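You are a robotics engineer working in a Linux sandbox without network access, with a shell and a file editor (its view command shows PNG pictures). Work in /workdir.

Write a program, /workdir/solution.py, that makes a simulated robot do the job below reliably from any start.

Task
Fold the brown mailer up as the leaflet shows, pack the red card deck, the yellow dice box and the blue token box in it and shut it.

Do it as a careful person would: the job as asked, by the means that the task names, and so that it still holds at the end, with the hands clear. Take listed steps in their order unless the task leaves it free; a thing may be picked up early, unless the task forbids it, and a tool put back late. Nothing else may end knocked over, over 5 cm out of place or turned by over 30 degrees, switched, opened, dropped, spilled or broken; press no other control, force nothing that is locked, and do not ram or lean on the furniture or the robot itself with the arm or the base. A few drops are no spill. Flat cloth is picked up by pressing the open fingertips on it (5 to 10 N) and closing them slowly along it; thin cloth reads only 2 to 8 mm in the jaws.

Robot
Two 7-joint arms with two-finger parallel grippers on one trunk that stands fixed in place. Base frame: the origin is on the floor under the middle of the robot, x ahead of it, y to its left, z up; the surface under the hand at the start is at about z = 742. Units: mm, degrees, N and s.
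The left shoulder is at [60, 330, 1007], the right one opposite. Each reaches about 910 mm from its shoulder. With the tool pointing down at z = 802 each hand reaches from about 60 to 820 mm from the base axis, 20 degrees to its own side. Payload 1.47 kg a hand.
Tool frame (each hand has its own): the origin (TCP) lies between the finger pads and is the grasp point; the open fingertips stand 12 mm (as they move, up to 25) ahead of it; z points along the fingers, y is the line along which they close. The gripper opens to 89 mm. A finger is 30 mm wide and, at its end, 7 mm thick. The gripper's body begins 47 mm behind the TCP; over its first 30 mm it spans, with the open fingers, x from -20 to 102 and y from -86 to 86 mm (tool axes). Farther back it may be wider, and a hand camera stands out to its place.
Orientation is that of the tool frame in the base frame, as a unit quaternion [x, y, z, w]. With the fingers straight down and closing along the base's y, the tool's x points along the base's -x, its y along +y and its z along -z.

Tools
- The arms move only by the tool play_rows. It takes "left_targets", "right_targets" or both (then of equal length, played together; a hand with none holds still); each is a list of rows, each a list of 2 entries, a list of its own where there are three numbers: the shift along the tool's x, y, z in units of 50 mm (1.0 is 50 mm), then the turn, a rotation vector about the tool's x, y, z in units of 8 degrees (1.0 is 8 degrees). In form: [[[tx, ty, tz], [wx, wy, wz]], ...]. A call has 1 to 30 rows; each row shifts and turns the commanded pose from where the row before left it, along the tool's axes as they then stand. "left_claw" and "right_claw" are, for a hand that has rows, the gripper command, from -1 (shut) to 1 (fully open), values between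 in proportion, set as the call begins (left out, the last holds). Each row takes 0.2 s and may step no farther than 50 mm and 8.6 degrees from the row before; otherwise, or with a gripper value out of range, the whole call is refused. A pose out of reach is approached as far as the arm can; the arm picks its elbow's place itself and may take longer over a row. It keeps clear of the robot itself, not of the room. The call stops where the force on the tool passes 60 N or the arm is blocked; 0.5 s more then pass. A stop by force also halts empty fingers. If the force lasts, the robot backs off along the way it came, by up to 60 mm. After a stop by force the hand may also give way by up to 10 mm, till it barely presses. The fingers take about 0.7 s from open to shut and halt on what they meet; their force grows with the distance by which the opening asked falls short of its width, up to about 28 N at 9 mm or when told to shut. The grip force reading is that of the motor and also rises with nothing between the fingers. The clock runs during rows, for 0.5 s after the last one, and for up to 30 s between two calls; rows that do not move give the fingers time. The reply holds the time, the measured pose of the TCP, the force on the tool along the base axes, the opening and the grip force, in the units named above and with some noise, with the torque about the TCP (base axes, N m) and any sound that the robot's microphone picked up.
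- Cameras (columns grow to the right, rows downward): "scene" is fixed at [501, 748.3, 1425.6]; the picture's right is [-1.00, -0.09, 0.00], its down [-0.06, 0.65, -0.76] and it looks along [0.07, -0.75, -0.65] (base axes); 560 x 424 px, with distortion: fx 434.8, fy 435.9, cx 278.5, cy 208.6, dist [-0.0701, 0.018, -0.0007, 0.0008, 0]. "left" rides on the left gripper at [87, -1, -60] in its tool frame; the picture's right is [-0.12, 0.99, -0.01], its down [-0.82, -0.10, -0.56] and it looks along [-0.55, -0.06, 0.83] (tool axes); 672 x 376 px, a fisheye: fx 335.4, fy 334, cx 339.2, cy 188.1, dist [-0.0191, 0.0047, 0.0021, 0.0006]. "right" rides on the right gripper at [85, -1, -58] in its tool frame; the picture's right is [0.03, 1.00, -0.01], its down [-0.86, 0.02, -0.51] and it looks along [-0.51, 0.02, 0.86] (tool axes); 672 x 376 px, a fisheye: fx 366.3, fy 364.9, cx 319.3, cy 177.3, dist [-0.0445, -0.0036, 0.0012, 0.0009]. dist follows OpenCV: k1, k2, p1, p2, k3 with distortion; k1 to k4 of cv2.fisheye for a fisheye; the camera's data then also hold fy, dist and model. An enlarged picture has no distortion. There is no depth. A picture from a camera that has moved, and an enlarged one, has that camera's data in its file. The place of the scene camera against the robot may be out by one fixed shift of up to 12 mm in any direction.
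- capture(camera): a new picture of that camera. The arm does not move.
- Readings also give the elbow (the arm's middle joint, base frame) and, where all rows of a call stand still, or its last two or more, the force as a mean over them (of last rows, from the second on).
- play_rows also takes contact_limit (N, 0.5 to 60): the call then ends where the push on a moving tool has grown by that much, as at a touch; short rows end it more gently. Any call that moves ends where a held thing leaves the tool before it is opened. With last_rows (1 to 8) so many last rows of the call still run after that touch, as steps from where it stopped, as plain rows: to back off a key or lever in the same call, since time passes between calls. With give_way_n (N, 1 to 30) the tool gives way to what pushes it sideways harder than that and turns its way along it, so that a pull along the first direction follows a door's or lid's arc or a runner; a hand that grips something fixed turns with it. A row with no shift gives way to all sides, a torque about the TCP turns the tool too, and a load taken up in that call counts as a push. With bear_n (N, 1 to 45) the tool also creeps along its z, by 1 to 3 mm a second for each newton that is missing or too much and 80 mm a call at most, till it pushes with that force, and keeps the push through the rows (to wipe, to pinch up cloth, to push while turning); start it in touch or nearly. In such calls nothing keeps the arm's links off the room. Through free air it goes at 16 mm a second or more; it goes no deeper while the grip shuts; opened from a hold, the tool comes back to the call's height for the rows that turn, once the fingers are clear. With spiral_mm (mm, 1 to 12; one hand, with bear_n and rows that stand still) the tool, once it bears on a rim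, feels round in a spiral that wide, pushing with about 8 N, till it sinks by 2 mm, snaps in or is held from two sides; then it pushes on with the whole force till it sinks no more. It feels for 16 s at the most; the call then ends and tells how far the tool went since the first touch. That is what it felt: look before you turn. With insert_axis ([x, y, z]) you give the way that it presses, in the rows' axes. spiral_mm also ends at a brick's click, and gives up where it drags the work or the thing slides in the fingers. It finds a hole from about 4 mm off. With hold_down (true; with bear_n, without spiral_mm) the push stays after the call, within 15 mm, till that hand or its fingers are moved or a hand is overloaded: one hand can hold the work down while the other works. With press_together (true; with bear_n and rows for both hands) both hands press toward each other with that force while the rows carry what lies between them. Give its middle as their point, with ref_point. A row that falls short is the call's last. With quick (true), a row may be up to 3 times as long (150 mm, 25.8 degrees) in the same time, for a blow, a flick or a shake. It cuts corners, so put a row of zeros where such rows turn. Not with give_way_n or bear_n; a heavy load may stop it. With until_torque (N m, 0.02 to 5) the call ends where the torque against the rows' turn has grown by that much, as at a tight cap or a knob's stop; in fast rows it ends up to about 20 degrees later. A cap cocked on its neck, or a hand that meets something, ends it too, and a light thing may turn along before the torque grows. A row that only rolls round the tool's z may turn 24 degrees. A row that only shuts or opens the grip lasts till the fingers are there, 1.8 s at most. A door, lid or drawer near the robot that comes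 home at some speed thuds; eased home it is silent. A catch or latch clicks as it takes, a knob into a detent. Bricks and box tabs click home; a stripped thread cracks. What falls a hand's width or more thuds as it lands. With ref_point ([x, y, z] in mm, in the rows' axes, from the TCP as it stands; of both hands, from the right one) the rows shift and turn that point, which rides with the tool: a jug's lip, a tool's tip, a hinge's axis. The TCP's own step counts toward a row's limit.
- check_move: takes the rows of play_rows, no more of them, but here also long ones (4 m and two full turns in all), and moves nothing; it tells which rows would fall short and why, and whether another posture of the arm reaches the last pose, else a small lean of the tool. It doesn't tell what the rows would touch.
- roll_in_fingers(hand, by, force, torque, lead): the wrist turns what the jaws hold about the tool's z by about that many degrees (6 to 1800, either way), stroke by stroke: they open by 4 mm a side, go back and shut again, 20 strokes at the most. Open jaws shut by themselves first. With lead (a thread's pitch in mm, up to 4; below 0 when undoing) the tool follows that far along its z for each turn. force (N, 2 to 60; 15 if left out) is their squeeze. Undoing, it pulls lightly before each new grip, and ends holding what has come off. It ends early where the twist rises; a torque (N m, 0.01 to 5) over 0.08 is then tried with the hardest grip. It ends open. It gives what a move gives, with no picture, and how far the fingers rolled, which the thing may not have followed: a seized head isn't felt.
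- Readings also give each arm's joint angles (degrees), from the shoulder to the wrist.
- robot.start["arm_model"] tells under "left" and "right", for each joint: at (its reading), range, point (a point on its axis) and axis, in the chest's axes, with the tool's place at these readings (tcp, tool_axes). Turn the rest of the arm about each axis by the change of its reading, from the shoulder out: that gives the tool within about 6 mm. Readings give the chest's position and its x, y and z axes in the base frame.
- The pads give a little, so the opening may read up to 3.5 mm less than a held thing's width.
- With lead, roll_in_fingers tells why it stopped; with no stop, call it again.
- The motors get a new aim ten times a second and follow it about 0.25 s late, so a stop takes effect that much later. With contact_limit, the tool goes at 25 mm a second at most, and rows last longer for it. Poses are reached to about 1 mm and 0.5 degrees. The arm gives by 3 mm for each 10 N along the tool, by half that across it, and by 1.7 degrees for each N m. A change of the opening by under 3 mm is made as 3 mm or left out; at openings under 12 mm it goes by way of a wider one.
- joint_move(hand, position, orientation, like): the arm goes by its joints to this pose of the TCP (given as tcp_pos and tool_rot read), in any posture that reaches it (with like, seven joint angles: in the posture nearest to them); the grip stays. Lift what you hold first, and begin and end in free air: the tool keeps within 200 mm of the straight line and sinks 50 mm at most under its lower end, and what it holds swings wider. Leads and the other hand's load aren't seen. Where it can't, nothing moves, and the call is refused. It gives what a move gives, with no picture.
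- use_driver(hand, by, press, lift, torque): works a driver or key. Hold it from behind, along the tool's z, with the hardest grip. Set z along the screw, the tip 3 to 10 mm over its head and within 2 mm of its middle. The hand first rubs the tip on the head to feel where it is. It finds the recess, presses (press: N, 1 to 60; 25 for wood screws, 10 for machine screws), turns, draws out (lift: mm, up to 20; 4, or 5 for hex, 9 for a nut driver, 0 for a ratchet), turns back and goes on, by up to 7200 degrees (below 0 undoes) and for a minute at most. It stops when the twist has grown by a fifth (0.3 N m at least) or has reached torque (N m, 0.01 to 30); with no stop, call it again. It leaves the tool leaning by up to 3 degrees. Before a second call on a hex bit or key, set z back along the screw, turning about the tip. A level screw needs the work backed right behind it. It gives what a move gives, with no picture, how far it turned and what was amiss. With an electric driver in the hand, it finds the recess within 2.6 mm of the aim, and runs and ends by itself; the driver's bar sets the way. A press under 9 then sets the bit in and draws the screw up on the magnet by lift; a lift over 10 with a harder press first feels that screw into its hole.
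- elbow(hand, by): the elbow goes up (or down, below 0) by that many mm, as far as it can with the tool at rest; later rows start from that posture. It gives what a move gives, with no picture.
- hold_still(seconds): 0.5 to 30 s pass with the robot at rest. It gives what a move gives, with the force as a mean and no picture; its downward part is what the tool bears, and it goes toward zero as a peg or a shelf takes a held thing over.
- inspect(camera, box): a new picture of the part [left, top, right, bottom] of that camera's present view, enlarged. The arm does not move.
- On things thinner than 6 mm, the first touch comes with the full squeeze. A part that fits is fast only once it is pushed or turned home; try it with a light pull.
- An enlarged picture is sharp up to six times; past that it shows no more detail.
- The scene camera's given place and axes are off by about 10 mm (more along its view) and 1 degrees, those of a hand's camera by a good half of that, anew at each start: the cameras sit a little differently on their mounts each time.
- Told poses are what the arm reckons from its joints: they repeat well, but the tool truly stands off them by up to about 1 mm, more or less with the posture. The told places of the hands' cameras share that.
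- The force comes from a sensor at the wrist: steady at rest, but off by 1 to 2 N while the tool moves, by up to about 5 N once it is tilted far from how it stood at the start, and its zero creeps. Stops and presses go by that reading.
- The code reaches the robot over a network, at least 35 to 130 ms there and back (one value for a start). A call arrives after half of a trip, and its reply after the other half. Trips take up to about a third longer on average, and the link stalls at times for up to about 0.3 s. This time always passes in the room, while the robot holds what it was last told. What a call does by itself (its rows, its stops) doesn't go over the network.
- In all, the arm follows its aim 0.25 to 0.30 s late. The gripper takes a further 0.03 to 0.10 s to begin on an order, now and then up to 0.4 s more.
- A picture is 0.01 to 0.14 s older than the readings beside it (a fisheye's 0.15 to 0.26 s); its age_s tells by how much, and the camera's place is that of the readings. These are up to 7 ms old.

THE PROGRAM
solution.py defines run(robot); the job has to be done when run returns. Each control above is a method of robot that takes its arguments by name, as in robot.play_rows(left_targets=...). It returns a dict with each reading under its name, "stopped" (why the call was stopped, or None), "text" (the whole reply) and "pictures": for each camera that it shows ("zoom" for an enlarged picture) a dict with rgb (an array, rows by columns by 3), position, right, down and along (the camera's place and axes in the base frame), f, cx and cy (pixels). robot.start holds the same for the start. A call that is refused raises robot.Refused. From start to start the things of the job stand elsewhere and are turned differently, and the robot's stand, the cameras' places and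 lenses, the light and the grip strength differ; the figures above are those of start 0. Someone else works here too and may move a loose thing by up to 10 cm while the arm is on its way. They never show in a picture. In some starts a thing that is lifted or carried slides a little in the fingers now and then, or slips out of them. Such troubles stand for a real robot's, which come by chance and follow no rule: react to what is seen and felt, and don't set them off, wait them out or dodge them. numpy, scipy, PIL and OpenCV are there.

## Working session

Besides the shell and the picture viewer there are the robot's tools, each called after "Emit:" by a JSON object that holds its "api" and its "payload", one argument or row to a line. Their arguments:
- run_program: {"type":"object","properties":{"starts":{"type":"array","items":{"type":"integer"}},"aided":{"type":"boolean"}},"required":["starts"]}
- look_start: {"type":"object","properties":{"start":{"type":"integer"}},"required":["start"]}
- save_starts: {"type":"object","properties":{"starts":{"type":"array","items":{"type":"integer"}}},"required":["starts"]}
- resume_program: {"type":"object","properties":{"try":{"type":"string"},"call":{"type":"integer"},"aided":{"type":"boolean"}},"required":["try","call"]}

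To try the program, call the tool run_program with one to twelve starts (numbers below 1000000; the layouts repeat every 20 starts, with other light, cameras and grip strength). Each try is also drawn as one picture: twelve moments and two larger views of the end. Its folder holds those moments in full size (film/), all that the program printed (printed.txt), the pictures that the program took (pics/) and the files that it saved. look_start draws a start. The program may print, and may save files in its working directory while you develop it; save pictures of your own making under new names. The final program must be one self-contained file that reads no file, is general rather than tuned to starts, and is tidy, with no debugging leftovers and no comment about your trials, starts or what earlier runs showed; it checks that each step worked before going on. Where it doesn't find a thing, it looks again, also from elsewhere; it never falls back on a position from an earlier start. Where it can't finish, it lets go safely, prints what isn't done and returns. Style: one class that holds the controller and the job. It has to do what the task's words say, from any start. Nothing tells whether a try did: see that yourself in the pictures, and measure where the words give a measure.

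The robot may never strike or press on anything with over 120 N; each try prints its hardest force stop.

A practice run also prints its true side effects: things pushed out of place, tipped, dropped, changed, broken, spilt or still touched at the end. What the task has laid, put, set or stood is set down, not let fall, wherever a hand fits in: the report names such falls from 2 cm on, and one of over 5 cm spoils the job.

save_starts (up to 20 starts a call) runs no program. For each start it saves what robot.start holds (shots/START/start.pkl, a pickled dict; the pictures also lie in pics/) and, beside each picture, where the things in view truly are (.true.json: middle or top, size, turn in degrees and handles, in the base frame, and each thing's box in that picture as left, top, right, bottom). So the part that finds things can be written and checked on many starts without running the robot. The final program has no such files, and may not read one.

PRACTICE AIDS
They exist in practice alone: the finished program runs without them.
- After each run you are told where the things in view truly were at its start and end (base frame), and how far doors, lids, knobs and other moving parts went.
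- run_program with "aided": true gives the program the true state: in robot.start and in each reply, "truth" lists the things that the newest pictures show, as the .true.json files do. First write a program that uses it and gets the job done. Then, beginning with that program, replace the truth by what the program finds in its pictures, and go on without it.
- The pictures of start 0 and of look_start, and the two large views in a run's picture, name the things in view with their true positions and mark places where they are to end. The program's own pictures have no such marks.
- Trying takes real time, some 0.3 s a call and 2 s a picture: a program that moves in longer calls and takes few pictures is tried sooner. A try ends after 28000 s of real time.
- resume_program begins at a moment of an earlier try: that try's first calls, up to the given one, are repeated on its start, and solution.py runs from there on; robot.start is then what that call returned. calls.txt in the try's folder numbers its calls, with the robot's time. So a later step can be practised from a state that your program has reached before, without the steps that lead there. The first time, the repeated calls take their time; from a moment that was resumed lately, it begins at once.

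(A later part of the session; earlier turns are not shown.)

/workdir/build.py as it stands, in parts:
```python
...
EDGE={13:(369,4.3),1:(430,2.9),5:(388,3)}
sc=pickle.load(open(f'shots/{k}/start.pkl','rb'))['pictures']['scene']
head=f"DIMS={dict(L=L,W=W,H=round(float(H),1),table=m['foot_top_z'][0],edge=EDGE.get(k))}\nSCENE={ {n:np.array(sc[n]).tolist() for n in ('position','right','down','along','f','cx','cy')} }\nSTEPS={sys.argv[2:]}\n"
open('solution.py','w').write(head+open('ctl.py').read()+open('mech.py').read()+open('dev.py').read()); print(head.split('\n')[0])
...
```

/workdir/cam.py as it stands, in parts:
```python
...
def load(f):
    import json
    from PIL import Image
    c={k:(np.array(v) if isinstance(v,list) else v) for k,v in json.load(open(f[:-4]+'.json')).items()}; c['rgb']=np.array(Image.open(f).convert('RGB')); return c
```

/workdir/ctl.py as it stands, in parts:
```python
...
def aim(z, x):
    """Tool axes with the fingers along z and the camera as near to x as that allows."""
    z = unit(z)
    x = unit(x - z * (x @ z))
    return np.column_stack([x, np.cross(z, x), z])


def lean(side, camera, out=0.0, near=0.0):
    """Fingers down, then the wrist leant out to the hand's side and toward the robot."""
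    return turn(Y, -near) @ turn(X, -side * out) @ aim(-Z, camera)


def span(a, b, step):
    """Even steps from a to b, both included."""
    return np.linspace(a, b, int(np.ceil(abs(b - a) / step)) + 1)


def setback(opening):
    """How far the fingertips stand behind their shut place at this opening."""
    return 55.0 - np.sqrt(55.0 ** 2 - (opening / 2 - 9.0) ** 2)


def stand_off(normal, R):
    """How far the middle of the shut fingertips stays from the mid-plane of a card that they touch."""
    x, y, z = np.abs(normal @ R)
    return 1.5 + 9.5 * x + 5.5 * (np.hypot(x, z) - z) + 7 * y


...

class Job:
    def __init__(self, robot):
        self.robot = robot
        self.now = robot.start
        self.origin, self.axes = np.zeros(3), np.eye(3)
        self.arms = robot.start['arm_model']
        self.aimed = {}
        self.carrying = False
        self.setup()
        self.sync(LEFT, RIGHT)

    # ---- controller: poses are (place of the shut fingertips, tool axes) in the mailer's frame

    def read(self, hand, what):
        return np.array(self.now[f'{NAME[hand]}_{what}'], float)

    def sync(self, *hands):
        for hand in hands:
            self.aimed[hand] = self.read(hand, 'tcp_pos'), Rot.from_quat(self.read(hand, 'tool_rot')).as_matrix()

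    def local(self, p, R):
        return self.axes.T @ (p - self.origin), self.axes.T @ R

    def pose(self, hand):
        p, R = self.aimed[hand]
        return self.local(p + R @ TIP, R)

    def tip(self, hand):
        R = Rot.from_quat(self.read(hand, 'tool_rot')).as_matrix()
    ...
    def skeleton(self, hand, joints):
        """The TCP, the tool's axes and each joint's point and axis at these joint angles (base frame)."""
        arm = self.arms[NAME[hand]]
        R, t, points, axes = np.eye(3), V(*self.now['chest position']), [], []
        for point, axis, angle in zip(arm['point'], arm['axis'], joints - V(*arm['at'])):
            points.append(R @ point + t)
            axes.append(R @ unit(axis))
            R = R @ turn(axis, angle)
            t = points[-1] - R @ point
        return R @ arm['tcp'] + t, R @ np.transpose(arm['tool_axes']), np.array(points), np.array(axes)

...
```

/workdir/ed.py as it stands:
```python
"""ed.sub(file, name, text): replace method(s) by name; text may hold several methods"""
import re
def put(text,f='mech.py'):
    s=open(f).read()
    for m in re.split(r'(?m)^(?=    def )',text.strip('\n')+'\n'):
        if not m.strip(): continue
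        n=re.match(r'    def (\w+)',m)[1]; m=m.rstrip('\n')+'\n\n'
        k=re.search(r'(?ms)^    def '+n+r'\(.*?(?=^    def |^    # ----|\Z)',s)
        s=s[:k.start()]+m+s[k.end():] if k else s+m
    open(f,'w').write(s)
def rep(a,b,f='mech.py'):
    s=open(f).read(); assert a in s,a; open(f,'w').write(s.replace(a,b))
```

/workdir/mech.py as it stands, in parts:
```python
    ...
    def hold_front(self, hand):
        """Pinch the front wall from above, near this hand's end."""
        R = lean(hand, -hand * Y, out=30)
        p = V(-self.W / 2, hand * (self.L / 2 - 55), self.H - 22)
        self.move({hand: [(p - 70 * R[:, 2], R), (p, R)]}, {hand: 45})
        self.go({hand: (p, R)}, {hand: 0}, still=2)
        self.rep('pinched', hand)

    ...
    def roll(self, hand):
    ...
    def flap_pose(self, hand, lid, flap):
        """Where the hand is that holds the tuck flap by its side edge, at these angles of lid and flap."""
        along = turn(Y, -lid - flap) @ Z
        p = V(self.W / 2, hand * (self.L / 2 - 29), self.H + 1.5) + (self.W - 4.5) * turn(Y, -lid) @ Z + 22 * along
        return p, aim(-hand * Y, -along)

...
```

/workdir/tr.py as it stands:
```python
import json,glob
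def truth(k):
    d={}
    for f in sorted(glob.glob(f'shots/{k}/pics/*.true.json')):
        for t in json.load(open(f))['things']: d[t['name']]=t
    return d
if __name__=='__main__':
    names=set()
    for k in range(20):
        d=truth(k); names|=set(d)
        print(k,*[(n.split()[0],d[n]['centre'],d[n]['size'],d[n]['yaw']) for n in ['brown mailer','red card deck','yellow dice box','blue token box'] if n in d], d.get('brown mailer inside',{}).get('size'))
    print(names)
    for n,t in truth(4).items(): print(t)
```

```bash
cd /workdir && cat > head.py <<'E'
"""Folds the brown mailer as its leaflet shows, packs the three boxes in it and shuts it.

The mailer's frame has its origin on the table under the middle of the base panel, X toward the lid, Y to
the left. A hinged model of the blank, fitted to its outline in the pictures, tells where that frame is and
how far each crease stands folded.
"""
import re

import cv2
import numpy as np
from scipy.spatial.transform import Rotation as Rot

LEFT, RIGHT = 1, -1
NAME = {LEFT: 'left', RIGHT: 'right'}
END = {-1: 'front', 1: 'back'}
X, Y, Z = np.eye(3)
TIP = np.array([0.0, 0.0, 25.0])  # the shut fingertips in the tool frame
POSTURE = [-91, 50, 116, 133, -44, 76, 2]  # joints of either arm, elbow out, from which postures are sought
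PLACE = {'x': 15, 'y': 15, 'turn': 8}  # what a look leaves free, and how far it may be out
# Colours as (least hue, most hue, least strength, most strength) of the log colour ratios against grey.
CARD = (32, 74, 0.14, 0.6)
ITEMS = {'red card deck': ((-15, 27, 0.45, 3), (91, 58, 16)),
         'blue token box': ((-155, -105, 0.3, 3), (73, 50, 16)),
         'yellow dice box': ((68, 95, 0.6, 3), (84, 36, 16))}


def V(*a):
    return np.array(a, float)


def sin(deg):
    return np.sin(np.radians(deg))


def cos(deg):
    return np.cos(np.radians(deg))


def unit(v):
    return np.asarray(v, float) / np.maximum(np.linalg.norm(v, axis=-1, keepdims=True), 1e-9)


def turn(axis, deg):
    return cv2.Rodrigues(unit(axis) * np.radians(deg))[0]


def aim(z, x):
    """Tool axes with the fingers along z and the camera as near to x as that allows."""
    z = unit(z)
    x = unit(x - z * (x @ z))
    return np.column_stack([x, np.cross(z, x), z])


def lean(side, camera, out=0.0, near=0.0):
    """Fingers down, then the wrist leant out to the hand's side and toward the robot."""
    return turn(Y, -near) @ turn(X, -side * out) @ aim(-Z, camera)


def span(a, b, step):
    """Even steps from a to b, both included."""
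    return np.linspace(a, b, int(np.ceil(np.linalg.norm(np.subtract(b, a)) / step)) + 1)


def setback(opening):
    """How far the fingertips stand behind their shut place at this opening."""
    return 55.0 - np.sqrt(55.0 ** 2 - (opening / 2 - 9.0) ** 2)


def stand_off(normal, R):
    """How far the middle of the shut fingertips stays from the mid-plane of a card that they touch."""
    x, y, z = np.abs(normal @ R)
    return 1.5 + 9.5 * x + 5.5 * (np.hypot(x, z) - z) + 7 * y


def gripper_balls(opening):
    """Balls (x, y, z, radius) that fill the gripper and its camera, in the tool frame."""
    g, tip = opening / 2, TIP[2] - setback(opening)
    rods = [((0, -25, -67, 20), (0, 25, -67, 20)), ((0, -15, -110, 36), (0, 15, -110, 36)),
            ((0, 0, -135, 42), (0, 0, -265, 42)), ((87, 0, -62, 17), (35, 0, -110, 9))]
    for s in (1, -1):
        rods += [((x, s * (g + 3.5), tip - 3.5, 3.5), (x, s * (g + 6), tip - 38, 5)) for x in (-11, -4, 4, 11)]
        for x in (-7, 7):
            root, knuckle = (x, s * (g + 10), tip - 42, 8), (x, s * (g + 34), tip - 61, 9)
            rods += [(root, knuckle), (knuckle, (x, s * 42, -85, 12)), (root, (x, s * 20, -75, 8))]
    return np.vstack([span(a, b, 1.2 * a[3]) for a, b in rods])


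def blank(L, W, H):
    """The panels of the flat blank: name -> (parent, point on the crease, way out from it, outline)."""
    panels = {}

    def add(name, parent, point, out, outline):
        """The outline is given as (distance out from the crease, place along it); half of it if mirrored."""
        if min(along for _, along in outline) > 0 and not name.endswith(('ear', 'wing')):
            outline = outline + [(d, -along) for d, along in reversed(outline)]
        across = np.abs(np.cross(Z, out))
        panels[name] = parent, point, out, np.array([point + d * out + along * across for d, along in outline])

    wall, lid, ear, wing = L / 2 - 3.3, L / 2 - 11.5, 0.447 * W, H - 12
    add('base', None, V(-W / 2, 0, 1.5), X, [(0, L / 2), (W, L / 2)])
    add('front wall', 'base', V(-W / 2, 0, 1.5), -X, [(0, wall), (H - 0.8, wall)])
    add('back wall', 'base', V(W / 2, 0, 1.5), X, [(0, wall), (H, wall)])
    add('lid', 'back wall', V(W / 2 + H, 0, 1.5), X, [(0, lid), (W - 4.5, lid)])
    add('tuck flap', 'lid', V(1.5 * W + H - 4.5, 0, 1.5), X,
        [(0, lid - 2.5), (H - 24.5, lid - 2.5), (H - 10.5, lid - 8.5), (H - 4.5, lid - 22.5)])
    for s, side in NAME.items():
        add(f'{side} outer wall', 'base', V(0, s * L / 2, 1.5), s * Y, [(0, W / 2), (H, W / 2)])
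        add(f'{side} wall top', f'{side} outer wall', V(0, s * (L / 2 + H), 1.5), s * Y, [(0, W / 2 - 5), (6.7, W / 2 - 5)])
        add(f'{side} inner wall', f'{side} wall top', V(0, s * (L / 2 + H + 6.7), 1.5), s * Y,
            [(0, W / 2 - 5), (H - 1, W / 2 - 5)])
        add(f'{side} lid wing', 'lid', V(W / 2 + H, s * lid, 1.5), s * Y,
            [(0, 3), (0.39 * wing, 0.087 * W), (0.84 * wing, 0.33 * W), (wing, 0.48 * W), (wing, 0.7 * W), (0, W - 13)])
        for e, end in END.items():
            add(f'{side} {end} ear', f'{end} wall', V(e * W / 2, s * wall, 1.5), s * Y,
                [(0, e * 1.5), (ear, e * 1.5), (ear, e * 0.7 * H), (26, e * (H - 3.5)), (0, e * (H - 3.5))])
    return panels


def folded(state):
    """The corners and the inner normal of each panel, with the creases as the state has them."""
    moves, out = {None: (np.eye(3), np.zeros(3))}, {}
    for name, (parent, point, way, outline) in blank(state['L'], state['W'], state['H']).items():
        R, t = moves[parent]
        Q = R @ turn((way[1], -way[0], 0), state.get(name, 0.0))
        moves[name] = Q, R @ point + t - Q @ point
        out[name] = outline @ Q.T + moves[name][1], Q[:, 2]
    return out


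def sample(image, uv):
    uv = np.asarray(uv, np.float32)
    return cv2.remap(image, uv.reshape(-1, uv.shape[-2], 2), None, cv2.INTER_LINEAR).reshape(uv.shape[:-1] + image.shape[2:])


def coloured(view, colour):
    hue, strength = view['hue'], view['strength']
    return ((hue > colour[0]) & (hue < colour[1]) & (strength > colour[2]) & (strength < colour[3])).astype(np.float32)


E
cat > see.py <<'E'
    # ---- seeing

    def balls(self, hand):
        """Balls (x, y, z, radius) that hold the arm and its gripper, in the base frame."""
        points = self.skeleton(hand, self.read(hand, 'joint angles'))[2]
        R = Rot.from_quat(self.read(hand, 'tool_rot')).as_matrix()
        grip = gripper_balls(self.read(hand, 'opening')) + V(0, 0, 0, 3)
        grip[:, :3] = grip[:, :3] @ R.T + self.read(hand, 'tcp_pos')
        arm = [span((*points[i], r), (*points[j], r), 40) for i, j, r in ((1, 3, 85), (3, 4, 100), (4, 6, 80))]
        return np.vstack([grip] + arm)

    def project(self, view, points, state=None):
        """Pixels of points of the base frame, with the camera's mounting error taken out."""
        state = state or self.state
        fix = V(*[state.get((view['camera'], i), 0.0) for i in range(6)])
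        d = ((points - view['position']) @ view['axes'] - fix[:3]) @ cv2.Rodrigues(np.radians(fix[3:]))[0]
        xy = d[..., :2] / np.maximum(d[..., 2:], 1e-3)
        r, k = np.linalg.norm(xy, axis=-1, keepdims=True) + 1e-9, view.get('dist')
        if view.get('model') == 'fisheye':
            t = np.arctan(r)
            xy = xy * t * np.polyval([k[3], k[2], k[1], k[0], 1], np.minimum(t, 1.25) ** 2) / r
        elif k is not None:
            xy = xy * np.polyval([k[4], k[1], k[0], 1], np.minimum(r * r, 1.5))
        return np.clip(xy * (view['f'], view.get('fy', view['f'])) + (view['cx'], view['cy']), -5e3, 5e3)

    def view(self, camera, picture=None):
        """A picture with its colours worked out and the robot's own parts marked."""
        view = dict(picture or self.robot.capture(camera=camera)['pictures'][camera], camera=camera)
        view['axes'] = np.column_stack([view['right'], view['down'], view['along']])
        rgb = view['smooth'] = cv2.GaussianBlur(view['rgb'].astype(np.float32), (0, 0), 0.8) + 12
        ratios = -np.diff(np.log(rgb))
        if camera not in self.grey:
            self.grey[camera] = np.median(ratios[(rgb.max(2) > 60) & (np.abs(ratios).sum(2) < 0.35)], 0)
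        a, b = np.moveaxis(ratios - self.grey[camera], 2, 0)
        view['hue'], view['strength'] = np.degrees(np.arctan2(b, a)), np.hypot(a, b)
        view['card'] = coloured(view, CARD)
        view['brown'] = rgb[..., 0] * np.exp(-self.grey[camera].sum()) - rgb[..., 2]
        free = cv2.erode((rgb.max(2) > 18).astype(np.uint8), np.ones((5, 5)), borderValue=0)
        for hand in NAME:
            balls = self.balls(hand)
            d = (balls[:, :3] - view['position']) @ view['axes']
            ahead = (d[:, 2] > 0.3 * np.linalg.norm(d, axis=1)) & (d[:, 2] > balls[:, 3])
            for uv, radius, depth in zip(self.project(view, balls[ahead, :3]), balls[ahead, 3], d[ahead]):
                depth = np.sqrt(depth[2] * np.linalg.norm(depth))
                cv2.circle(free, (int(uv[0]), int(uv[1])), int(view['f'] * radius / depth) + 2, 0, -1)
        view['free'] = free.astype(np.float32)
        return view

    def corners(self, state):
        """The corners of all panels in the base frame: [face (inner, outer), corner, xyz]."""
        panels = folded(state).values()
        faces = np.array([np.vstack([c + side * 1.5 * n for c, n in panels]) for side in (1, -1)])
        R = turn(Z, state['turn']) @ turn(Y, state.get('pitch', 0.0))
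        return faces @ R.T + V(state['x'], state['y'], state['table'] + max(sin(state.get('pitch', 0.0)), 0) * state['W'] / 2)

    def rims(self):
        """Weights that turn the corners into points round each panel, and for each point its panel and edge."""
        weights, owners, edges, first = [], [], [], 0
        outlines = [panel[3] for panel in blank(self.L, self.W, self.H).values()]
        eye = np.eye(sum(map(len, outlines)))
        for k, outline in enumerate(outlines):
            for i in range(len(outline)):
                j = (i + 1) % len(outline)
                n = int(np.linalg.norm(outline[j] - outline[i]) / 7) + 1
                weights += [eye[first + i] * (1 - f) + eye[first + j] * f for f in np.arange(n) / n]
                owners += [k] * n
                edges += [False] + [True] * (n - 1)
            first += len(outline)
        return np.array(weights), np.array(owners), np.array(edges)

    def outline(self, view, state, rims):
        """The model drawn into a view: its mask, and the points on its silhouette with their face and normal."""
        weights, owners, on_edge = rims
        uv = self.project(view, weights @ self.corners(state), state)
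        mask, normals = np.zeros(view['card'].shape, np.uint8), np.zeros_like(uv[0])
        for k in range(owners[-1] + 1):
            loops = uv[:, owners == k]
            for loop in loops:
                cv2.fillPoly(mask, [np.round(loop * 8).astype(np.int32)], 1, shift=3)
            loop = loops.mean(0)
            way = np.sign(cv2.contourArea(loop.astype(np.float32), oriented=True))
            normals[owners == k] = unit(np.roll(loop, -1, 0) - np.roll(loop, 1, 0))[:, ::-1] * (way, -way)
        face = ((uv[1] - uv[0]) * normals).sum(1) > 0
        uv = np.where(face[:, None], uv[1], uv[0])
        mask = mask.astype(np.float32)
        keep = on_edge & (sample(mask, uv + V(2.5, 5)[:, None, None] * normals).max(0) < 0.3)
        keep &= sample(view['free'], uv + V(-3, 3)[:, None, None] * normals).min(0) > 0.9
        return mask, np.flatnonzero(keep), face[keep].astype(int), uv[keep], normals[keep]

    @staticmethod
    def borders(inside, contrast, uv, normals, reach):
        """How far along each normal the picture passes from inside to outside; nan where it does not."""
        steps = np.arange(-reach - 3, reach + 4)
        line = uv[:, None] + steps[:, None] * normals[:, None]
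        inside, contrast = sample(inside, line), sample(contrast, line)
        drop = contrast[:, 2:-4] - contrast[:, 4:-2]
        fits = (inside[:, :-6] > 0.5) & (inside[:, 6:] < 0.5) & (drop > 5)
        fits[:, 1:-1] &= (drop[:, 1:-1] >= drop[:, :-2]) & (drop[:, 1:-1] > drop[:, 2:])
        best = (fits * drop / (1 + np.abs(steps[3:-3]) / 4))[:, 1:-1].argmax(1) + 1
        a, b, c = (drop[np.arange(len(uv)), best + i] for i in (-1, 0, 1))
        return np.where(fits[np.arange(len(uv)), best], steps[best + 3] + 0.5 * (c - a) / np.maximum(2 * b - a - c, 1e-3), np.nan)

    def fit(self, views, free, reaches=(16, 12, 8, 5, 3, 3)):
        """Fit the free values ({name: how far it may be out}) to the card's outline. The share that matches."""
        state, rims, names = self.state, self.rims(), list(free)
        first, slack = V(*[state.get(n, 0.0) for n in names]), V(*free.values())
        values = first.copy()
        for reach in reaches:
            trials = [{**state, n: v + 0.1} for n, v in zip(names, values)]
            shapes = [rims[0] @ self.corners(trial) for trial in trials]
            misses, slopes = [np.zeros(0)], [np.zeros((0, len(names)))]
            for view in views:
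                _, points, faces, uv, normals = self.outline(view, state, rims)
                if len(points):
                    misses.append(self.borders(view['card'], view['brown'], uv, normals, reach))
                    slopes.append(np.transpose([((self.project(view, shape[faces, points], trial) - uv) * normals).sum(1) / 0.1
                                                for trial, shape in zip(trials, shapes)]))
            miss, J = np.nan_to_num(np.concatenate(misses), nan=1e3), np.vstack(slopes)
            weight = 0.3 / (1 + (miss / (reach / 2)) ** 2) ** 2
            step = np.linalg.solve((J.T * weight) @ J + np.diag(slack ** -2), J.T @ (weight * miss) + (first - values) / slack ** 2)
            values += step
            state.update(zip(names, values))
        return (np.abs(miss - J @ step) < 2).sum() / max(len(miss), 40)

    def mismatch(self, views, state, rims):
        """How many pixels speak against the model in this state."""
        return sum((np.abs(self.outline(view, state, rims)[0] - view['card']) * view['free']).sum() for view in views)

    def from_above(self, views, layer, height, pixel):
        """The views' layers laid onto a level plane and averaged; also the plane's points."""
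        grid = np.stack(np.meshgrid(np.arange(150, 1150, pixel), np.arange(-750, 750, pixel), [height], indexing='ij'), -1)[:, :, 0]
        total, count = 0.0, 1e-3
        for view in views:
            uv = self.project(view, grid)
            free = sample(view['free'], uv)
            total, count = total + free * sample(layer(view), uv), count + free
        return (total / count).astype(np.float32), grid

    def find_blank(self, views):
        """Search the whole table for the blank, which lies flat or nearly so."""
        plan, grid = self.from_above(views, lambda view: 2 * view['card'] - 1, self.table, 5.0)
        best = -np.inf
        for a in range(-90, 91, 3):
            shape = np.zeros((141, 141), np.uint8)
            for corners, _ in folded(self.state).values():
                cv2.fillPoly(shape, [np.round((corners @ turn(Z, a).T)[:, 1::-1] / 5 + 70).astype(np.int32)], 1)
            shape = 2.0 * shape - cv2.dilate(shape, np.ones((13, 13)))
            score = cv2.filter2D(plan, -1, shape.astype(np.float32), borderType=cv2.BORDER_CONSTANT)
            if score.max() > best:
                best, (x, y, _) = score.max(), grid[np.unravel_index(score.argmax(), score.shape)]
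                self.state.update(x=x, y=y, turn=float(a))

E
python3 - <<'E'
s=open('ctl.py').read(); s=s[s.index('    # ---- controller'):]
open('ctl.py','w').write('''class Job:
    """The controller of both arms, the sight of the work, and the steps of the job."""

    def __init__(self, robot):
        self.robot = robot
        self.now = robot.start
        self.arms = robot.start['arm_model']
        self.state = {'x': 0.0, 'y': 0.0, 'turn': 0.0, 'table': 742.0, 'L': 200.0, 'W': 116.0, 'H': 70.0}
        self.grey, self.aimed, self.items = {}, {}, {}
        self.edge = self.home = None
        self.carrying = False
        self.sync(LEFT, RIGHT)

    L = property(lambda self: self.state['L'])
    W = property(lambda self: self.state['W'])
    H = property(lambda self: self.state['H'])
    table = property(lambda self: self.state['table'])
    origin = property(lambda self: V(self.state['x'], self.state['y'], self.table))
    axes = property(lambda self: turn(Z, self.state['turn']))

'''+s)
E
cat > t1.py <<'E'
import pickle,sys,time,glob
from tr import truth
exec(open('head.py').read()+open('ctl.py').read()+open('see.py').read())
np.set_printoptions(precision=2,suppress=True,linewidth=200)
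def trueH(T):
    m=T['brown mailer']; return np.mean([abs((V(*T[n]['pivot'])-m['centre'])@turn(Z,m['yaw']+90)@Y)-m['size'][0]/2 for n in T if n.endswith('wall top')])
def calib(k,zoom=False):
    D=pickle.load(open(glob.glob(f'runs/041_start{k}/**/data.pkl',recursive=True)[0],'rb'))
    class Rb: start=D['start']
    s=Job(Rb); t=time.time(); first=[s.view(n,p) for n,p in D['start']['pictures'].items()]
    s.find_blank(first); views=[]
    for v in D['views']:
        s.now=v['now']; views.append(s.view(v['name'],v))
    zooms=[v for v in views if v['tag']=='zoom']; views=first+[v for v in views if v['tag']!='zoom']
    s.state['table']=(D[1][2]+D[-1][2])/2-2.25
    free={**PLACE,'L':20,'W':12,'H':8,**{(c,i):(8 if i<3 else .8) for c in('left','right','scene') for i in range(6)}}
    q=s.fit(views,free,(16,16,12,8,5,3,3)); T=truth(k); m=T['brown mailer']; S=s.state
    print(k,round(q,2),V(S['x'],S['y'],S['turn'],S['L'],S['W'],S['H'])-V(*m['centre'][:2],m['yaw']+90,*m['size'][:2],trueH(T)),V(S['L'],S['W'],S['H']),[V(*[S[c,i] for i in range(6)]) for c in('left','right')],round(time.time()-t,1))
    return s,views,zooms
if __name__=='__main__':
    for k in(0,3,6,11):
        s,views,zooms=calib(k)
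        if k==6:
            r=.3; g=np.stack(np.meshgrid(np.arange(345,-150,-r),np.arange(-30,270,r),[3],indexing='xy'),-1)[:,:,0]; P=g@s.axes.T+s.origin; im=np.zeros(g.shape,np.float32)
            for v in [views[5]]+zooms:
                uv=s.project(v,P); w=sample(np.ones(v['card'].shape,np.float32),uv)>.99; im[w]=sample(v['rgb'].astype(np.float32),uv)[w]
            im=im.astype(np.uint8).copy()
            for c,n in folded(s.state).values(): cv2.polylines(im,[np.round(np.c_[(345-c[:,0])/r,(c[:,1]+30)/r]).astype(np.int32)],True,(255,0,0))
            cv2.imwrite('v/a.png',im[...,::-1])
E
python3 t1.py
```

```text
0 0.89 [-0.18 -0.31 -0.57  4.34  1.77 -0.23] [203.34 122.77  72.1 ] [array([ 0.02, -0.15, -1.95, -0.36,  0.26, -0.09]), array([ 0.2 , -3.37,  4.57, -0.03, -0.03,  0.78])] 1.3
3 0.94 [-0.24 -0.07 -0.24  2.99  1.67 -0.52] [189.99 113.67  68.67] [array([ 2.32, -3.78, -0.56, -0.05, -0.21, -0.21]), array([ 0.17,  1.02, -5.28, -0.38,  0.02,  0.77])] 1.3
6 0.9 [ 0.08 -0.34  0.19  2.29  0.99 -0.66] [199.29 124.99  67.5 ] [array([-0.61,  1.8 , -0.86, -0.08,  0.14,  0.15]), array([ 0.18, -5.74,  7.14,  0.21,  0.09,  0.  ])] 1.2
11 0.95 [-0.18 -0.22  0.03  3.3   2.38 -0.7 ] [191.3  109.38  70.83] [array([ 2.82, -3.71, -6.9 ,  0.09,  0.38, -0.29]), array([ 3.52, -2.7 ,  2.15, -0.55,  0.11,  0.36])] 1.2
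```

View /workdir/v/a.png

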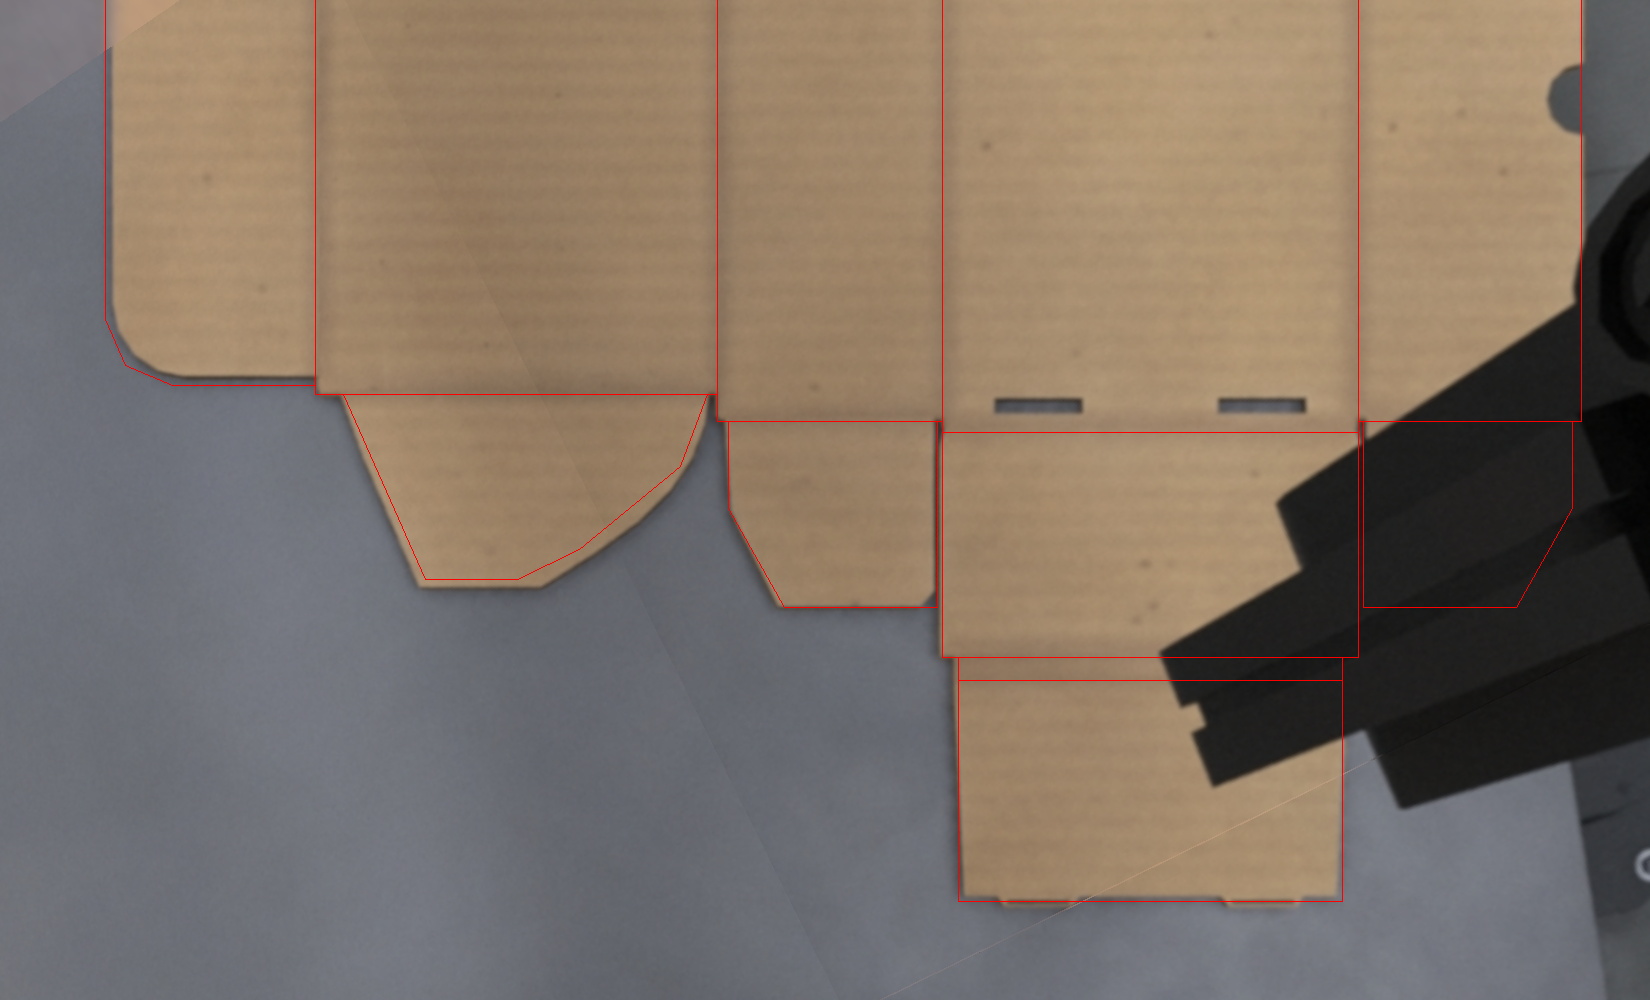

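```bash
cd /workdir && cat > t2.py <<'E'
import t1
from t1 import *
src=open('head.py').read(); b=src[src.index('def blank'):src.index('def sample')]
b=b.replace('def blank(L, W, H):','def blank(L, W, H, P={}):\n    p=lambda n:P.get(n,0.)').replace("state['H']).items","state['H'],state).items")
b=b.replace("0.447 * W, H - 12","0.447 * W+p('ear'), H - 10+p('wing')").replace("(H - 0.8, wall)","(H - 0.8+p('fw'), wall)")
b=b.replace("[(0, lid - 2.5), (H - 24.5, lid - 2.5), (H - 10.5, lid - 8.5), (H - 4.5, lid - 22.5)]","[(0,lid-4+p('fs'))]+[(H-27+p('fl')+22*sin(a),lid-26+p('fs')+22*cos(a)) for a in(0,30,60,90)]")
b=b.replace("(H - 1, W / 2 - 5)","(H - 1+p('il'), W / 2 - 5+p('iw'))").replace("[(0, W / 2 - 5), (H - 1+","[(0, W / 2 - 4+p('iw0')), (H - 1+").replace("[(0, W / 2), (H, W / 2)]","[(0, W / 2+p('ow')), (H, W / 2+p('ow'))]")
b=b.replace("[(0, 3), (0.39 * wing, 0.087 * W), (0.84 * wing, 0.33 * W), (wing, 0.48 * W), (wing, 0.7 * W), (0, W - 13)]","[(f*wing,3+(50+p('ws'))*f**(2.3+p('we')/10)) for f in (0,.3,.55,.8,1)]+[(wing,.72*W+p('wt')),(0,W-11+p('wr'))]")
b=b.replace("(ear, e * 0.7 * H), (26, e * (H - 3.5)), (0, e * (H - 3.5))","(ear, e * (0.7 * H+p('ec'))), (ear/2, e * (H - 3.5+p('et'))), (0, e * (H - 3.5+p('et')))")
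exec(b,t1.__dict__)
N='ear ec et wing ws we wt wr fw fs fl il iw iw0 ow'.split(); print(N); A=[];B=[]
for k in range(20):
    T=truth(k); m=T['brown mailer']
    if k in(0,3,6,11): s,views,z=calib(k); views+=z
    else:
        class Rb: start=pickle.load(open(f'shots/{k}/start.pkl','rb'))
        s=Job(Rb); views=[s.view(n,p) for n,p in Rb.start['pictures'].items()]; s.find_blank(views)
        s.state['table']=(m['centre'][2]-1.5+sum(m['foot_top_z'])-3)/3
    s.state.update(L=m['size'][0],W=m['size'][1],H=trueH(T))
    free={**PLACE,**{(c,i):(8 if i<3 else .8) for c in('left','right','scene') for i in range(6)}}
    s.fit(views,free); q=s.fit(views,{**free,**{n:4 for n in N},'fw':.01},(5,4,3,3,3))
    A.append([1,s.L-200,s.W-116,s.H-70]); B.append([s.state[n] for n in N]); print(k,round(q,2),V(s.L,s.W,s.H).round(1),V(*B[-1]).round(1),(s.origin-m['centre'])[:2].round())
c=np.linalg.lstsq(A,B,rcond=None)[0]; print(c); print((np.array(A)@c-B).std(0))
E
python3 t2.py | grep -v array
```

```text
['ear', 'ec', 'et', 'wing', 'ws', 'we', 'wt', 'wr', 'fw', 'fs', 'fl', 'il', 'iw', 'iw0', 'ow']
0 0.97 [199.  121.   72.3] [ 2.1  3.8  0.6  1.6 -0.1 -2.1  1.5  2.5  0.  -0.   0.8  0.7 -0.9  1.1  1.3] [ 0. -0.]
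1 0.98 [194.  108.   73.3] [ 1.2  3.1  0.   0.3 -3.2 -1.6 -1.4  0.1  0.  -0.6 -1.2 -1.8 -1.   0.8  1. ] [2. 3.]
2 0.98 [208.  116.   65.7] [ 1.   1.1 -0.2  0.5 -1.1 -1.1 -0.3  0.9  0.  -0.9 -0.8 -0.9 -1.3  0.6  0.9] [-4. -2.]
3 0.98 [187.  112.   69.2] [ 1.8  2.6  0.5  1.1 -3.2 -2.2 -0.1  1.7  0.  -0.3  0.1 -0.5 -0.8  1.1  1.3] [-0. -0.]
4 0.99 [182.  123.   68.5] [ 1.   1.6 -0.3  0.4  0.3 -1.  -0.   0.7  0.  -0.7 -1.9 -0.7 -1.4  0.7  0.7] [6. 5.]
5 0.98 [216.  122.   65.7] [ 1.6  1.  -0.1  0.5  0.7 -0.3  0.8  1.8  0.  -0.4 -0.9 -1.2 -0.8  1.2  1. ] [ 3. -8.]
6 0.98 [197.  124.   68.2] [ 1.1  1.6  0.   0.7  1.1 -0.3  0.6  1.2  0.  -0.7 -1.1 -0.7 -1.2  0.9  1. ] [ 1. -1.]
7 0.98 [187.  125.   64.5] [ 1.   0.7 -0.3  0.2  1.1 -0.2  0.8  1.5 -0.  -0.8 -0.8 -0.9 -1.3  0.8  0.7] [-3.  1.]
8 0.98 [202. 125.  75.] [-0.1  3.5 -0.3  0.4  0.1 -2.  -0.2 -0.5  0.  -1.3 -1.3 -1.  -1.5  0.3  0.5] [ 1. -5.]
9 0.99 [193.  112.   74.5] [ 1.2  3.4 -0.2  0.6 -3.  -2.4 -1.   0.2  0.  -0.7 -1.2 -1.6 -0.8  0.8  1.2] [-4.  2.]
10 0.99 [209.  108.   67.6] [ 0.5  2.   0.1  0.5 -3.2 -1.8 -1.3  0.3  0.  -1.1 -0.7 -1.7 -1.3  0.7  0.8] [5. 2.]
11 0.88 [188.  107.   71.5] [ 2.2  3.7  0.7  1.2 -4.8 -3.3 -0.2  2.1  0.  -0.2  0.7 -0.4 -0.5  1.4  1.6] [-0. -0.]
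12 0.98 [200.  110.   69.1] [ 1.7  2.1 -0.1  0.8 -2.5 -1.4 -0.8  1.  -0.  -0.2 -0.9 -1.6 -0.8  1.   1.2] [-1. -3.]
13 0.99 [216.  115.   66.9] [ 1.1  1.2 -0.3  0.4 -1.5 -0.9 -0.8  0.4  0.  -0.7 -1.5 -1.4 -1.1  0.9  1. ] [2. 2.]
14 0.99 [195.  108.   72.7] [ 1.3  3.2 -0.   0.7 -4.  -2.2 -1.3  0.1  0.  -0.6 -1.1 -1.3 -1.1  0.8  1.1] [-7. -4.]
15 0.98 [182.  118.   65.2] [ 1.4  0.9 -0.2  0.9 -0.5 -0.6 -0.2  1.3 -0.  -0.2 -1.  -0.5 -1.2  0.7  0.7] [-3. -8.]
16 0.99 [197. 118.  75.] [ 1.2  3.5 -0.2  0.6 -1.3 -1.8 -0.4  0.4  0.  -0.8 -1.3 -1.1 -1.1  0.8  1.1] [-2.  8.]
17 0.98 [208.  110.   74.5] [ 1.5  3.5 -0.   0.4 -2.  -1.  -0.8  0.4 -0.  -0.6 -0.8 -1.8 -0.9  1.   1.1] [-1.  2.]
18 0.98 [203.  110.   71.2] [ 1.2  2.7 -0.1  0.5 -2.9 -1.9 -1.   0.6  0.  -0.7 -1.  -1.8 -1.   0.8  1. ] [-1.  4.]
19 0.98 [189. 124.  72.] [ 0.8  2.5 -0.4  0.4  0.2 -1.4  0.1  0.2  0.  -1.  -1.4 -1.  -1.2  0.6  0.7] [-4. -1.]
[[ 1.21  2.34 -0.05  0.62 -1.38 -1.41 -0.28  0.83  0.   -0.65 -0.89 -1.11 -1.07  0.85  0.99]
 [-0.01 -0.01 -0.   -0.01  0.02  0.02 -0.   -0.01 -0.   -0.01 -0.01 -0.02 -0.    0.   -0.  ]
 [-0.03 -0.03 -0.02 -0.01  0.26  0.06  0.09 -0.   -0.   -0.02 -0.03  0.04 -0.02 -0.02 -0.02]
 [-0.02  0.27  0.    0.01 -0.06 -0.12 -0.03 -0.1   0.   -0.03 -0.01 -0.01  0.   -0.01  0.01]]
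[0.47 0.31 0.27 0.31 0.41 0.48 0.48 0.66 0.   0.29 0.64 0.49 0.2  0.22 0.21]
```

```bash
cd /workdir && python3 - <<'E'
from ed import *
f='head.py'
rep("0.447 * W, H - 12","0.45 * W, H - 10",f)
rep("""
        [(0, lid - 2.5), (H - 24.5, lid - 2.5), (H - 10.5, lid - 8.5), (H - 4.5, lid - 22.5)])""","""
        [(0, lid - 5.2)] + [(H - 28.5 + 22 * sin(a), lid - 27.2 + 22 * cos(a)) for a in (0, 30, 60, 90)])""",f)
rep("[(0, W / 2 - 5), (6.7, W / 2 - 5)]","[(0, W / 2 - 4), (6.7, W / 2 - 4)]",f)
rep("[(0, W / 2 - 5), (H - 1, W / 2 - 5)]","[(0, W / 2 - 4), (H - 2.7, W / 2 - 6.5)]",f)
rep("[(0, 3), (0.39 * wing, 0.087 * W), (0.84 * wing, 0.33 * W), (wing, 0.48 * W), (wing, 0.7 * W), (0, W - 13)]","[(f * wing, 3 + 0.42 * W * f ** 2.15) for f in (0, 0.3, 0.55, 0.8, 1)] + [(wing, 0.8 * W - 10), (0, W - 10.7)]",f)
rep("(ear, e * 0.7 * H), (26, e * (H - 3.5)), (0, e * (H - 3.5))","(ear, e * (H - 19)), (ear / 2, e * (H - 4)), (0, e * (H - 4))",f)
f='see.py'
rep("""                    misses.append(self.borders(view['card'], view['brown'], uv, normals, reach))
                    slopes.append(np.transpose([((self.project(view, shape[faces, points], trial) - uv) * normals).sum(1) / 0.1
                                                for trial, shape in zip(trials, shapes)]))
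""","""                    halo = view['camera'], 'halo'  # how far blur and shadow put every edge outward, in pixels
                    misses.append(self.borders(view['card'], view['brown'], uv, normals, reach) - state.get(halo, 0.0))
                    moved = [self.project(view, shape[faces, points], trial) for trial, shape in zip(trials, shapes)]
                    slopes.append(((moved - uv) * normals).sum(2).T / 0.1 + [n == halo for n in names])
""",f)
rep("for i in range(6)}}","for i in range(6)},**{(c,'halo'):1 for c in('left','right','scene')}}",'t1.py')
rep("for i in range(6)]) for c","for i in [*range(6),'halo']]) for c",'t1.py')
E
python3 t1.py
```

```text
0 0.98 [ 0.14 -0.17 -0.57  2.35  1.05  0.52] [201.35 122.05  72.85] [array([ 0.04,  0.57, -1.86, -0.27,  0.26, -0.14,  0.27]), array([-0.14, -3.06,  4.1 ,  0.  , -0.01,  0.77,  0.29])] 1.3
3 0.99 [-0.12 -0.09 -0.3   1.69  0.97  0.23] [188.69 112.97  69.42] [array([ 2.67, -4.67, -0.91, -0.17, -0.22, -0.16,  0.24]), array([ 0.19,  1.2 , -6.19, -0.33,  0.01,  0.79,  0.27])] 1.3
6 0.98 [ 0.5  -0.41  0.22  0.66  0.2   0.06] [197.66 124.2   68.23] [array([-0.65,  1.92, -1.07, -0.07,  0.17,  0.1 ,  0.35]), array([-0.42, -5.1 ,  6.91,  0.27,  0.16,  0.04,  0.47])] 1.2
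11 0.99 [ 0.06 -0.22  0.02  2.19  1.66  0.02] [190.19 108.66  71.55] [array([ 2.49, -3.67, -6.87,  0.09,  0.43, -0.3 ,  0.11]), array([ 3.75, -2.22,  1.95, -0.48,  0.09,  0.38,  0.18])] 1.3
```

```bash
cd /workdir && cat > t3.py <<'E'
from t1 import *
P0=Job.project
def project(self,view,points,state=None):
    st=state or self.state; c=V(view['cx'],view['cy']); uv=P0(self,view,points,state)-c; n=view['camera']
    return c+uv*(1+st.get((n,'f'),0)/100+st.get((n,'k'),0)/100*((uv/view['f'])**2).sum(-1,keepdims=True).clip(0,2))+V(st.get((n,'u'),0),st.get((n,'v'),0))
Job.project=project
def rms(s,views):
    o=[]
    for v in views:
        _,p,f,uv,n=s.outline(v,s.state,s.rims()); m=s.borders(v['card'],v['brown'],uv,n,3)-s.state[v['camera'],'halo']; o.append(np.nanmedian(np.abs(m))*1.48)
    return V(*o)
for k in(0,3,6,11):
    s,views,z=calib(k); print('  ',rms(s,views)); T=truth(k); m=T['brown mailer']; C=('left','right','scene')
    free={**PLACE,'L':20,'W':12,'H':8,**{(c,i):(8 if i<3 else .8) for c in C for i in range(6)},**{(c,n):a for c in C for n,a in(('halo',1),('f',2),('u',3),('v',3),('k',1))}}
    s.fit(views,free,(3,3,3,3)); S=s.state; print('  ',rms(s,views),V(S['x'],S['y'],S['turn'],S['L'],S['W'],S['H'])-V(*m['centre'][:2],m['yaw']+90,*m['size'][:2],trueH(T)))
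    print('  ',[V(*[S[c,i] for i in [0,1,2,'halo','f','k','u','v']]) for c in C[:2]])
E
python3 t3.py | grep '^  '
```

```text
   [0.23 0.28 0.19 0.39 0.44 0.31 0.25 0.44 0.39 0.24]
   [0.2  0.32 0.21 0.34 0.44 0.28 0.28 0.45 0.4  0.2 ] [ 0.18 -0.16 -0.57  2.21  0.91  0.52]
   [array([-0.2 , -0.33, -1.31,  0.32,  0.03, -0.32, -0.09, -1.34]), array([ 0.12, -3.44,  4.55,  0.35,  0.01, -0.18, -0.5 , -0.23])]
   [0.21 0.27 0.33 0.25 0.32 0.3  0.35 0.2  0.3  0.21]
   [0.18 0.27 0.34 0.23 0.31 0.29 0.34 0.23 0.3  0.19] [-0.12 -0.09 -0.3   1.74  0.91  0.24]
   [array([ 2.46, -4.55, -0.06,  0.25, -0.14, -0.04, -0.95,  0.08]), array([ 0.61,  1.6 , -4.22,  0.28, -0.45,  0.15,  0.53, -0.34])]
   [0.35 0.29 0.3  0.26 0.29 0.32 0.27 0.36 0.38 0.23]
   [0.34 0.22 0.27 0.25 0.25 0.29 0.3  0.33 0.32 0.26] [ 0.52 -0.43  0.23  0.6   0.12  0.05]
   [array([-0.65,  1.94, -1.03,  0.39,  0.06, -0.13, -0.34,  0.21]), array([ 0.25, -4.83,  9.59,  0.49, -0.55,  0.08,  0.29, -0.45])]
   [0.15 0.21 0.24 0.29 0.46 0.46 0.34 0.46 0.44 0.18]
   [0.14 0.23 0.25 0.27 0.38 0.45 0.32 0.43 0.45 0.16] [ 0.07 -0.25  0.02  2.07  1.56  0.02]
   [array([ 1.77, -3.6 , -4.73,  0.16, -0.35, -0.14, -0.92, -0.34]), array([ 4.09, -1.77,  4.71,  0.22, -0.62,  0.32,  0.17, -0.62])]
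```

```bash
cd /workdir && python3 - <<'E'
from ed import *
f='see.py'
rep("def borders(inside, contrast, uv, normals, reach):","def borders(view, inside, uv, normals, reach):",f)
rep("""        inside, contrast = sample(inside, line), sample(contrast, line)
""","""        inside, rgb = sample(inside, line), sample(view['smooth'], line)
        thing, ground = (unit((rgb * part[..., None]).sum(1)) for part in (inside, 1 - inside))
        tint = unit(thing - ground * (thing * ground).sum(1, keepdims=True))  # blind to shadows on the ground
        contrast = (rgb * tint[:, None]).sum(2)
""",f)
rep("(drop > 5)","(drop > 3)",f)
rep("self.borders(view['card'], view['brown'],","self.borders(view, view['card'],",f)
rep("        view['brown'] = rgb[..., 0] * np.exp(-self.grey[camera].sum()) - rgb[..., 2]\n","",f)
rep("s.borders(v['card'],v['brown'],","s.borders(v,v['card'],",'t3.py')
E
python3 t3.py | cut -c1-130 | grep -v '^   \[arr'; python3 - <<'E'
from t1 import *
s,views,zooms=calib(11); T=truth(11); m=T['brown mailer']; s.state.update(L=m['size'][0],W=m['size'][1],H=trueH(T))
r=.4; g=np.stack(np.meshgrid(np.arange(315,-140,-r),np.arange(-30,260,r),[3],indexing='xy'),-1)[:,:,0]; P=g@s.axes.T+s.origin; im=np.zeros(g.shape,np.float32)
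for v in [views[5]]+zooms:
    uv=s.project(v,P); w=sample(np.ones(v['card'].shape,np.float32),uv)>.99; im[w]=sample(v['rgb'].astype(np.float32),uv)[w]
im=im.astype(np.uint8).copy()
for c,n in folded(s.state).values(): cv2.polylines(im,[np.round(np.c_[(315-c[:,0])/r,(c[:,1]+30)/r]).astype(np.int32)],True,(255,0,0))
cv2.imwrite('v/a.png',im[...,::-1])
E
```

```text
0 0.98 [ 0.13 -0.18 -0.57  2.35  1.06  0.52] [201.35 122.06  72.85] [array([ 0.08,  0.59, -1.88, -0.27,  0.25, -0.13,  0.28]), arr
   [0.23 0.27 0.19 0.39 0.45 0.31 0.26 0.43 0.4  0.24]
   [0.22 0.32 0.2  0.34 0.44 0.28 0.29 0.48 0.39 0.21] [ 0.17 -0.17 -0.57  2.19  0.92  0.52]
3 0.99 [-0.13 -0.09 -0.3   1.68  0.98  0.24] [188.68 112.98  69.43] [array([ 2.66, -4.61, -0.9 , -0.17, -0.22, -0.17,  0.23]), arr
   [0.22 0.28 0.37 0.24 0.3  0.29 0.33 0.23 0.31 0.24]
   [0.18 0.27 0.37 0.21 0.27 0.28 0.34 0.24 0.3  0.2 ] [-0.13 -0.08 -0.3   1.75  0.92  0.25]
6 0.99 [ 0.48 -0.43  0.23  0.65  0.21  0.06] [197.65 124.21  68.23] [array([-0.65,  1.88, -1.15, -0.08,  0.17,  0.1 ,  0.36]), arr
   [0.35 0.28 0.3  0.25 0.33 0.32 0.26 0.36 0.36 0.24]
   [0.32 0.22 0.29 0.25 0.27 0.31 0.27 0.33 0.33 0.26] [ 0.51 -0.44  0.23  0.58  0.13  0.05]
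11 0.99 [ 0.06 -0.21  0.01  2.21  1.69  0.02] [190.21 108.69  71.55] [array([ 2.48, -3.6 , -6.82,  0.11,  0.43, -0.31,  0.08]), ar
   [0.16 0.25 0.26 0.31 0.44 0.46 0.35 0.44 0.42 0.18]
   [0.13 0.25 0.27 0.28 0.39 0.46 0.33 0.41 0.42 0.17] [ 0.07 -0.25  0.01  2.09  1.59  0.02]
11 0.99 [ 0.06 -0.21  0.01  2.21  1.69  0.02] [190.21 108.69  71.55] [array([ 2.48, -3.6 , -6.82,  0.11,  0.43, -0.31,  0.08]), array([ 3.74, -2.13,  1.97, -0.47,  0.09,  0.39,  0.16])] 1.3
```

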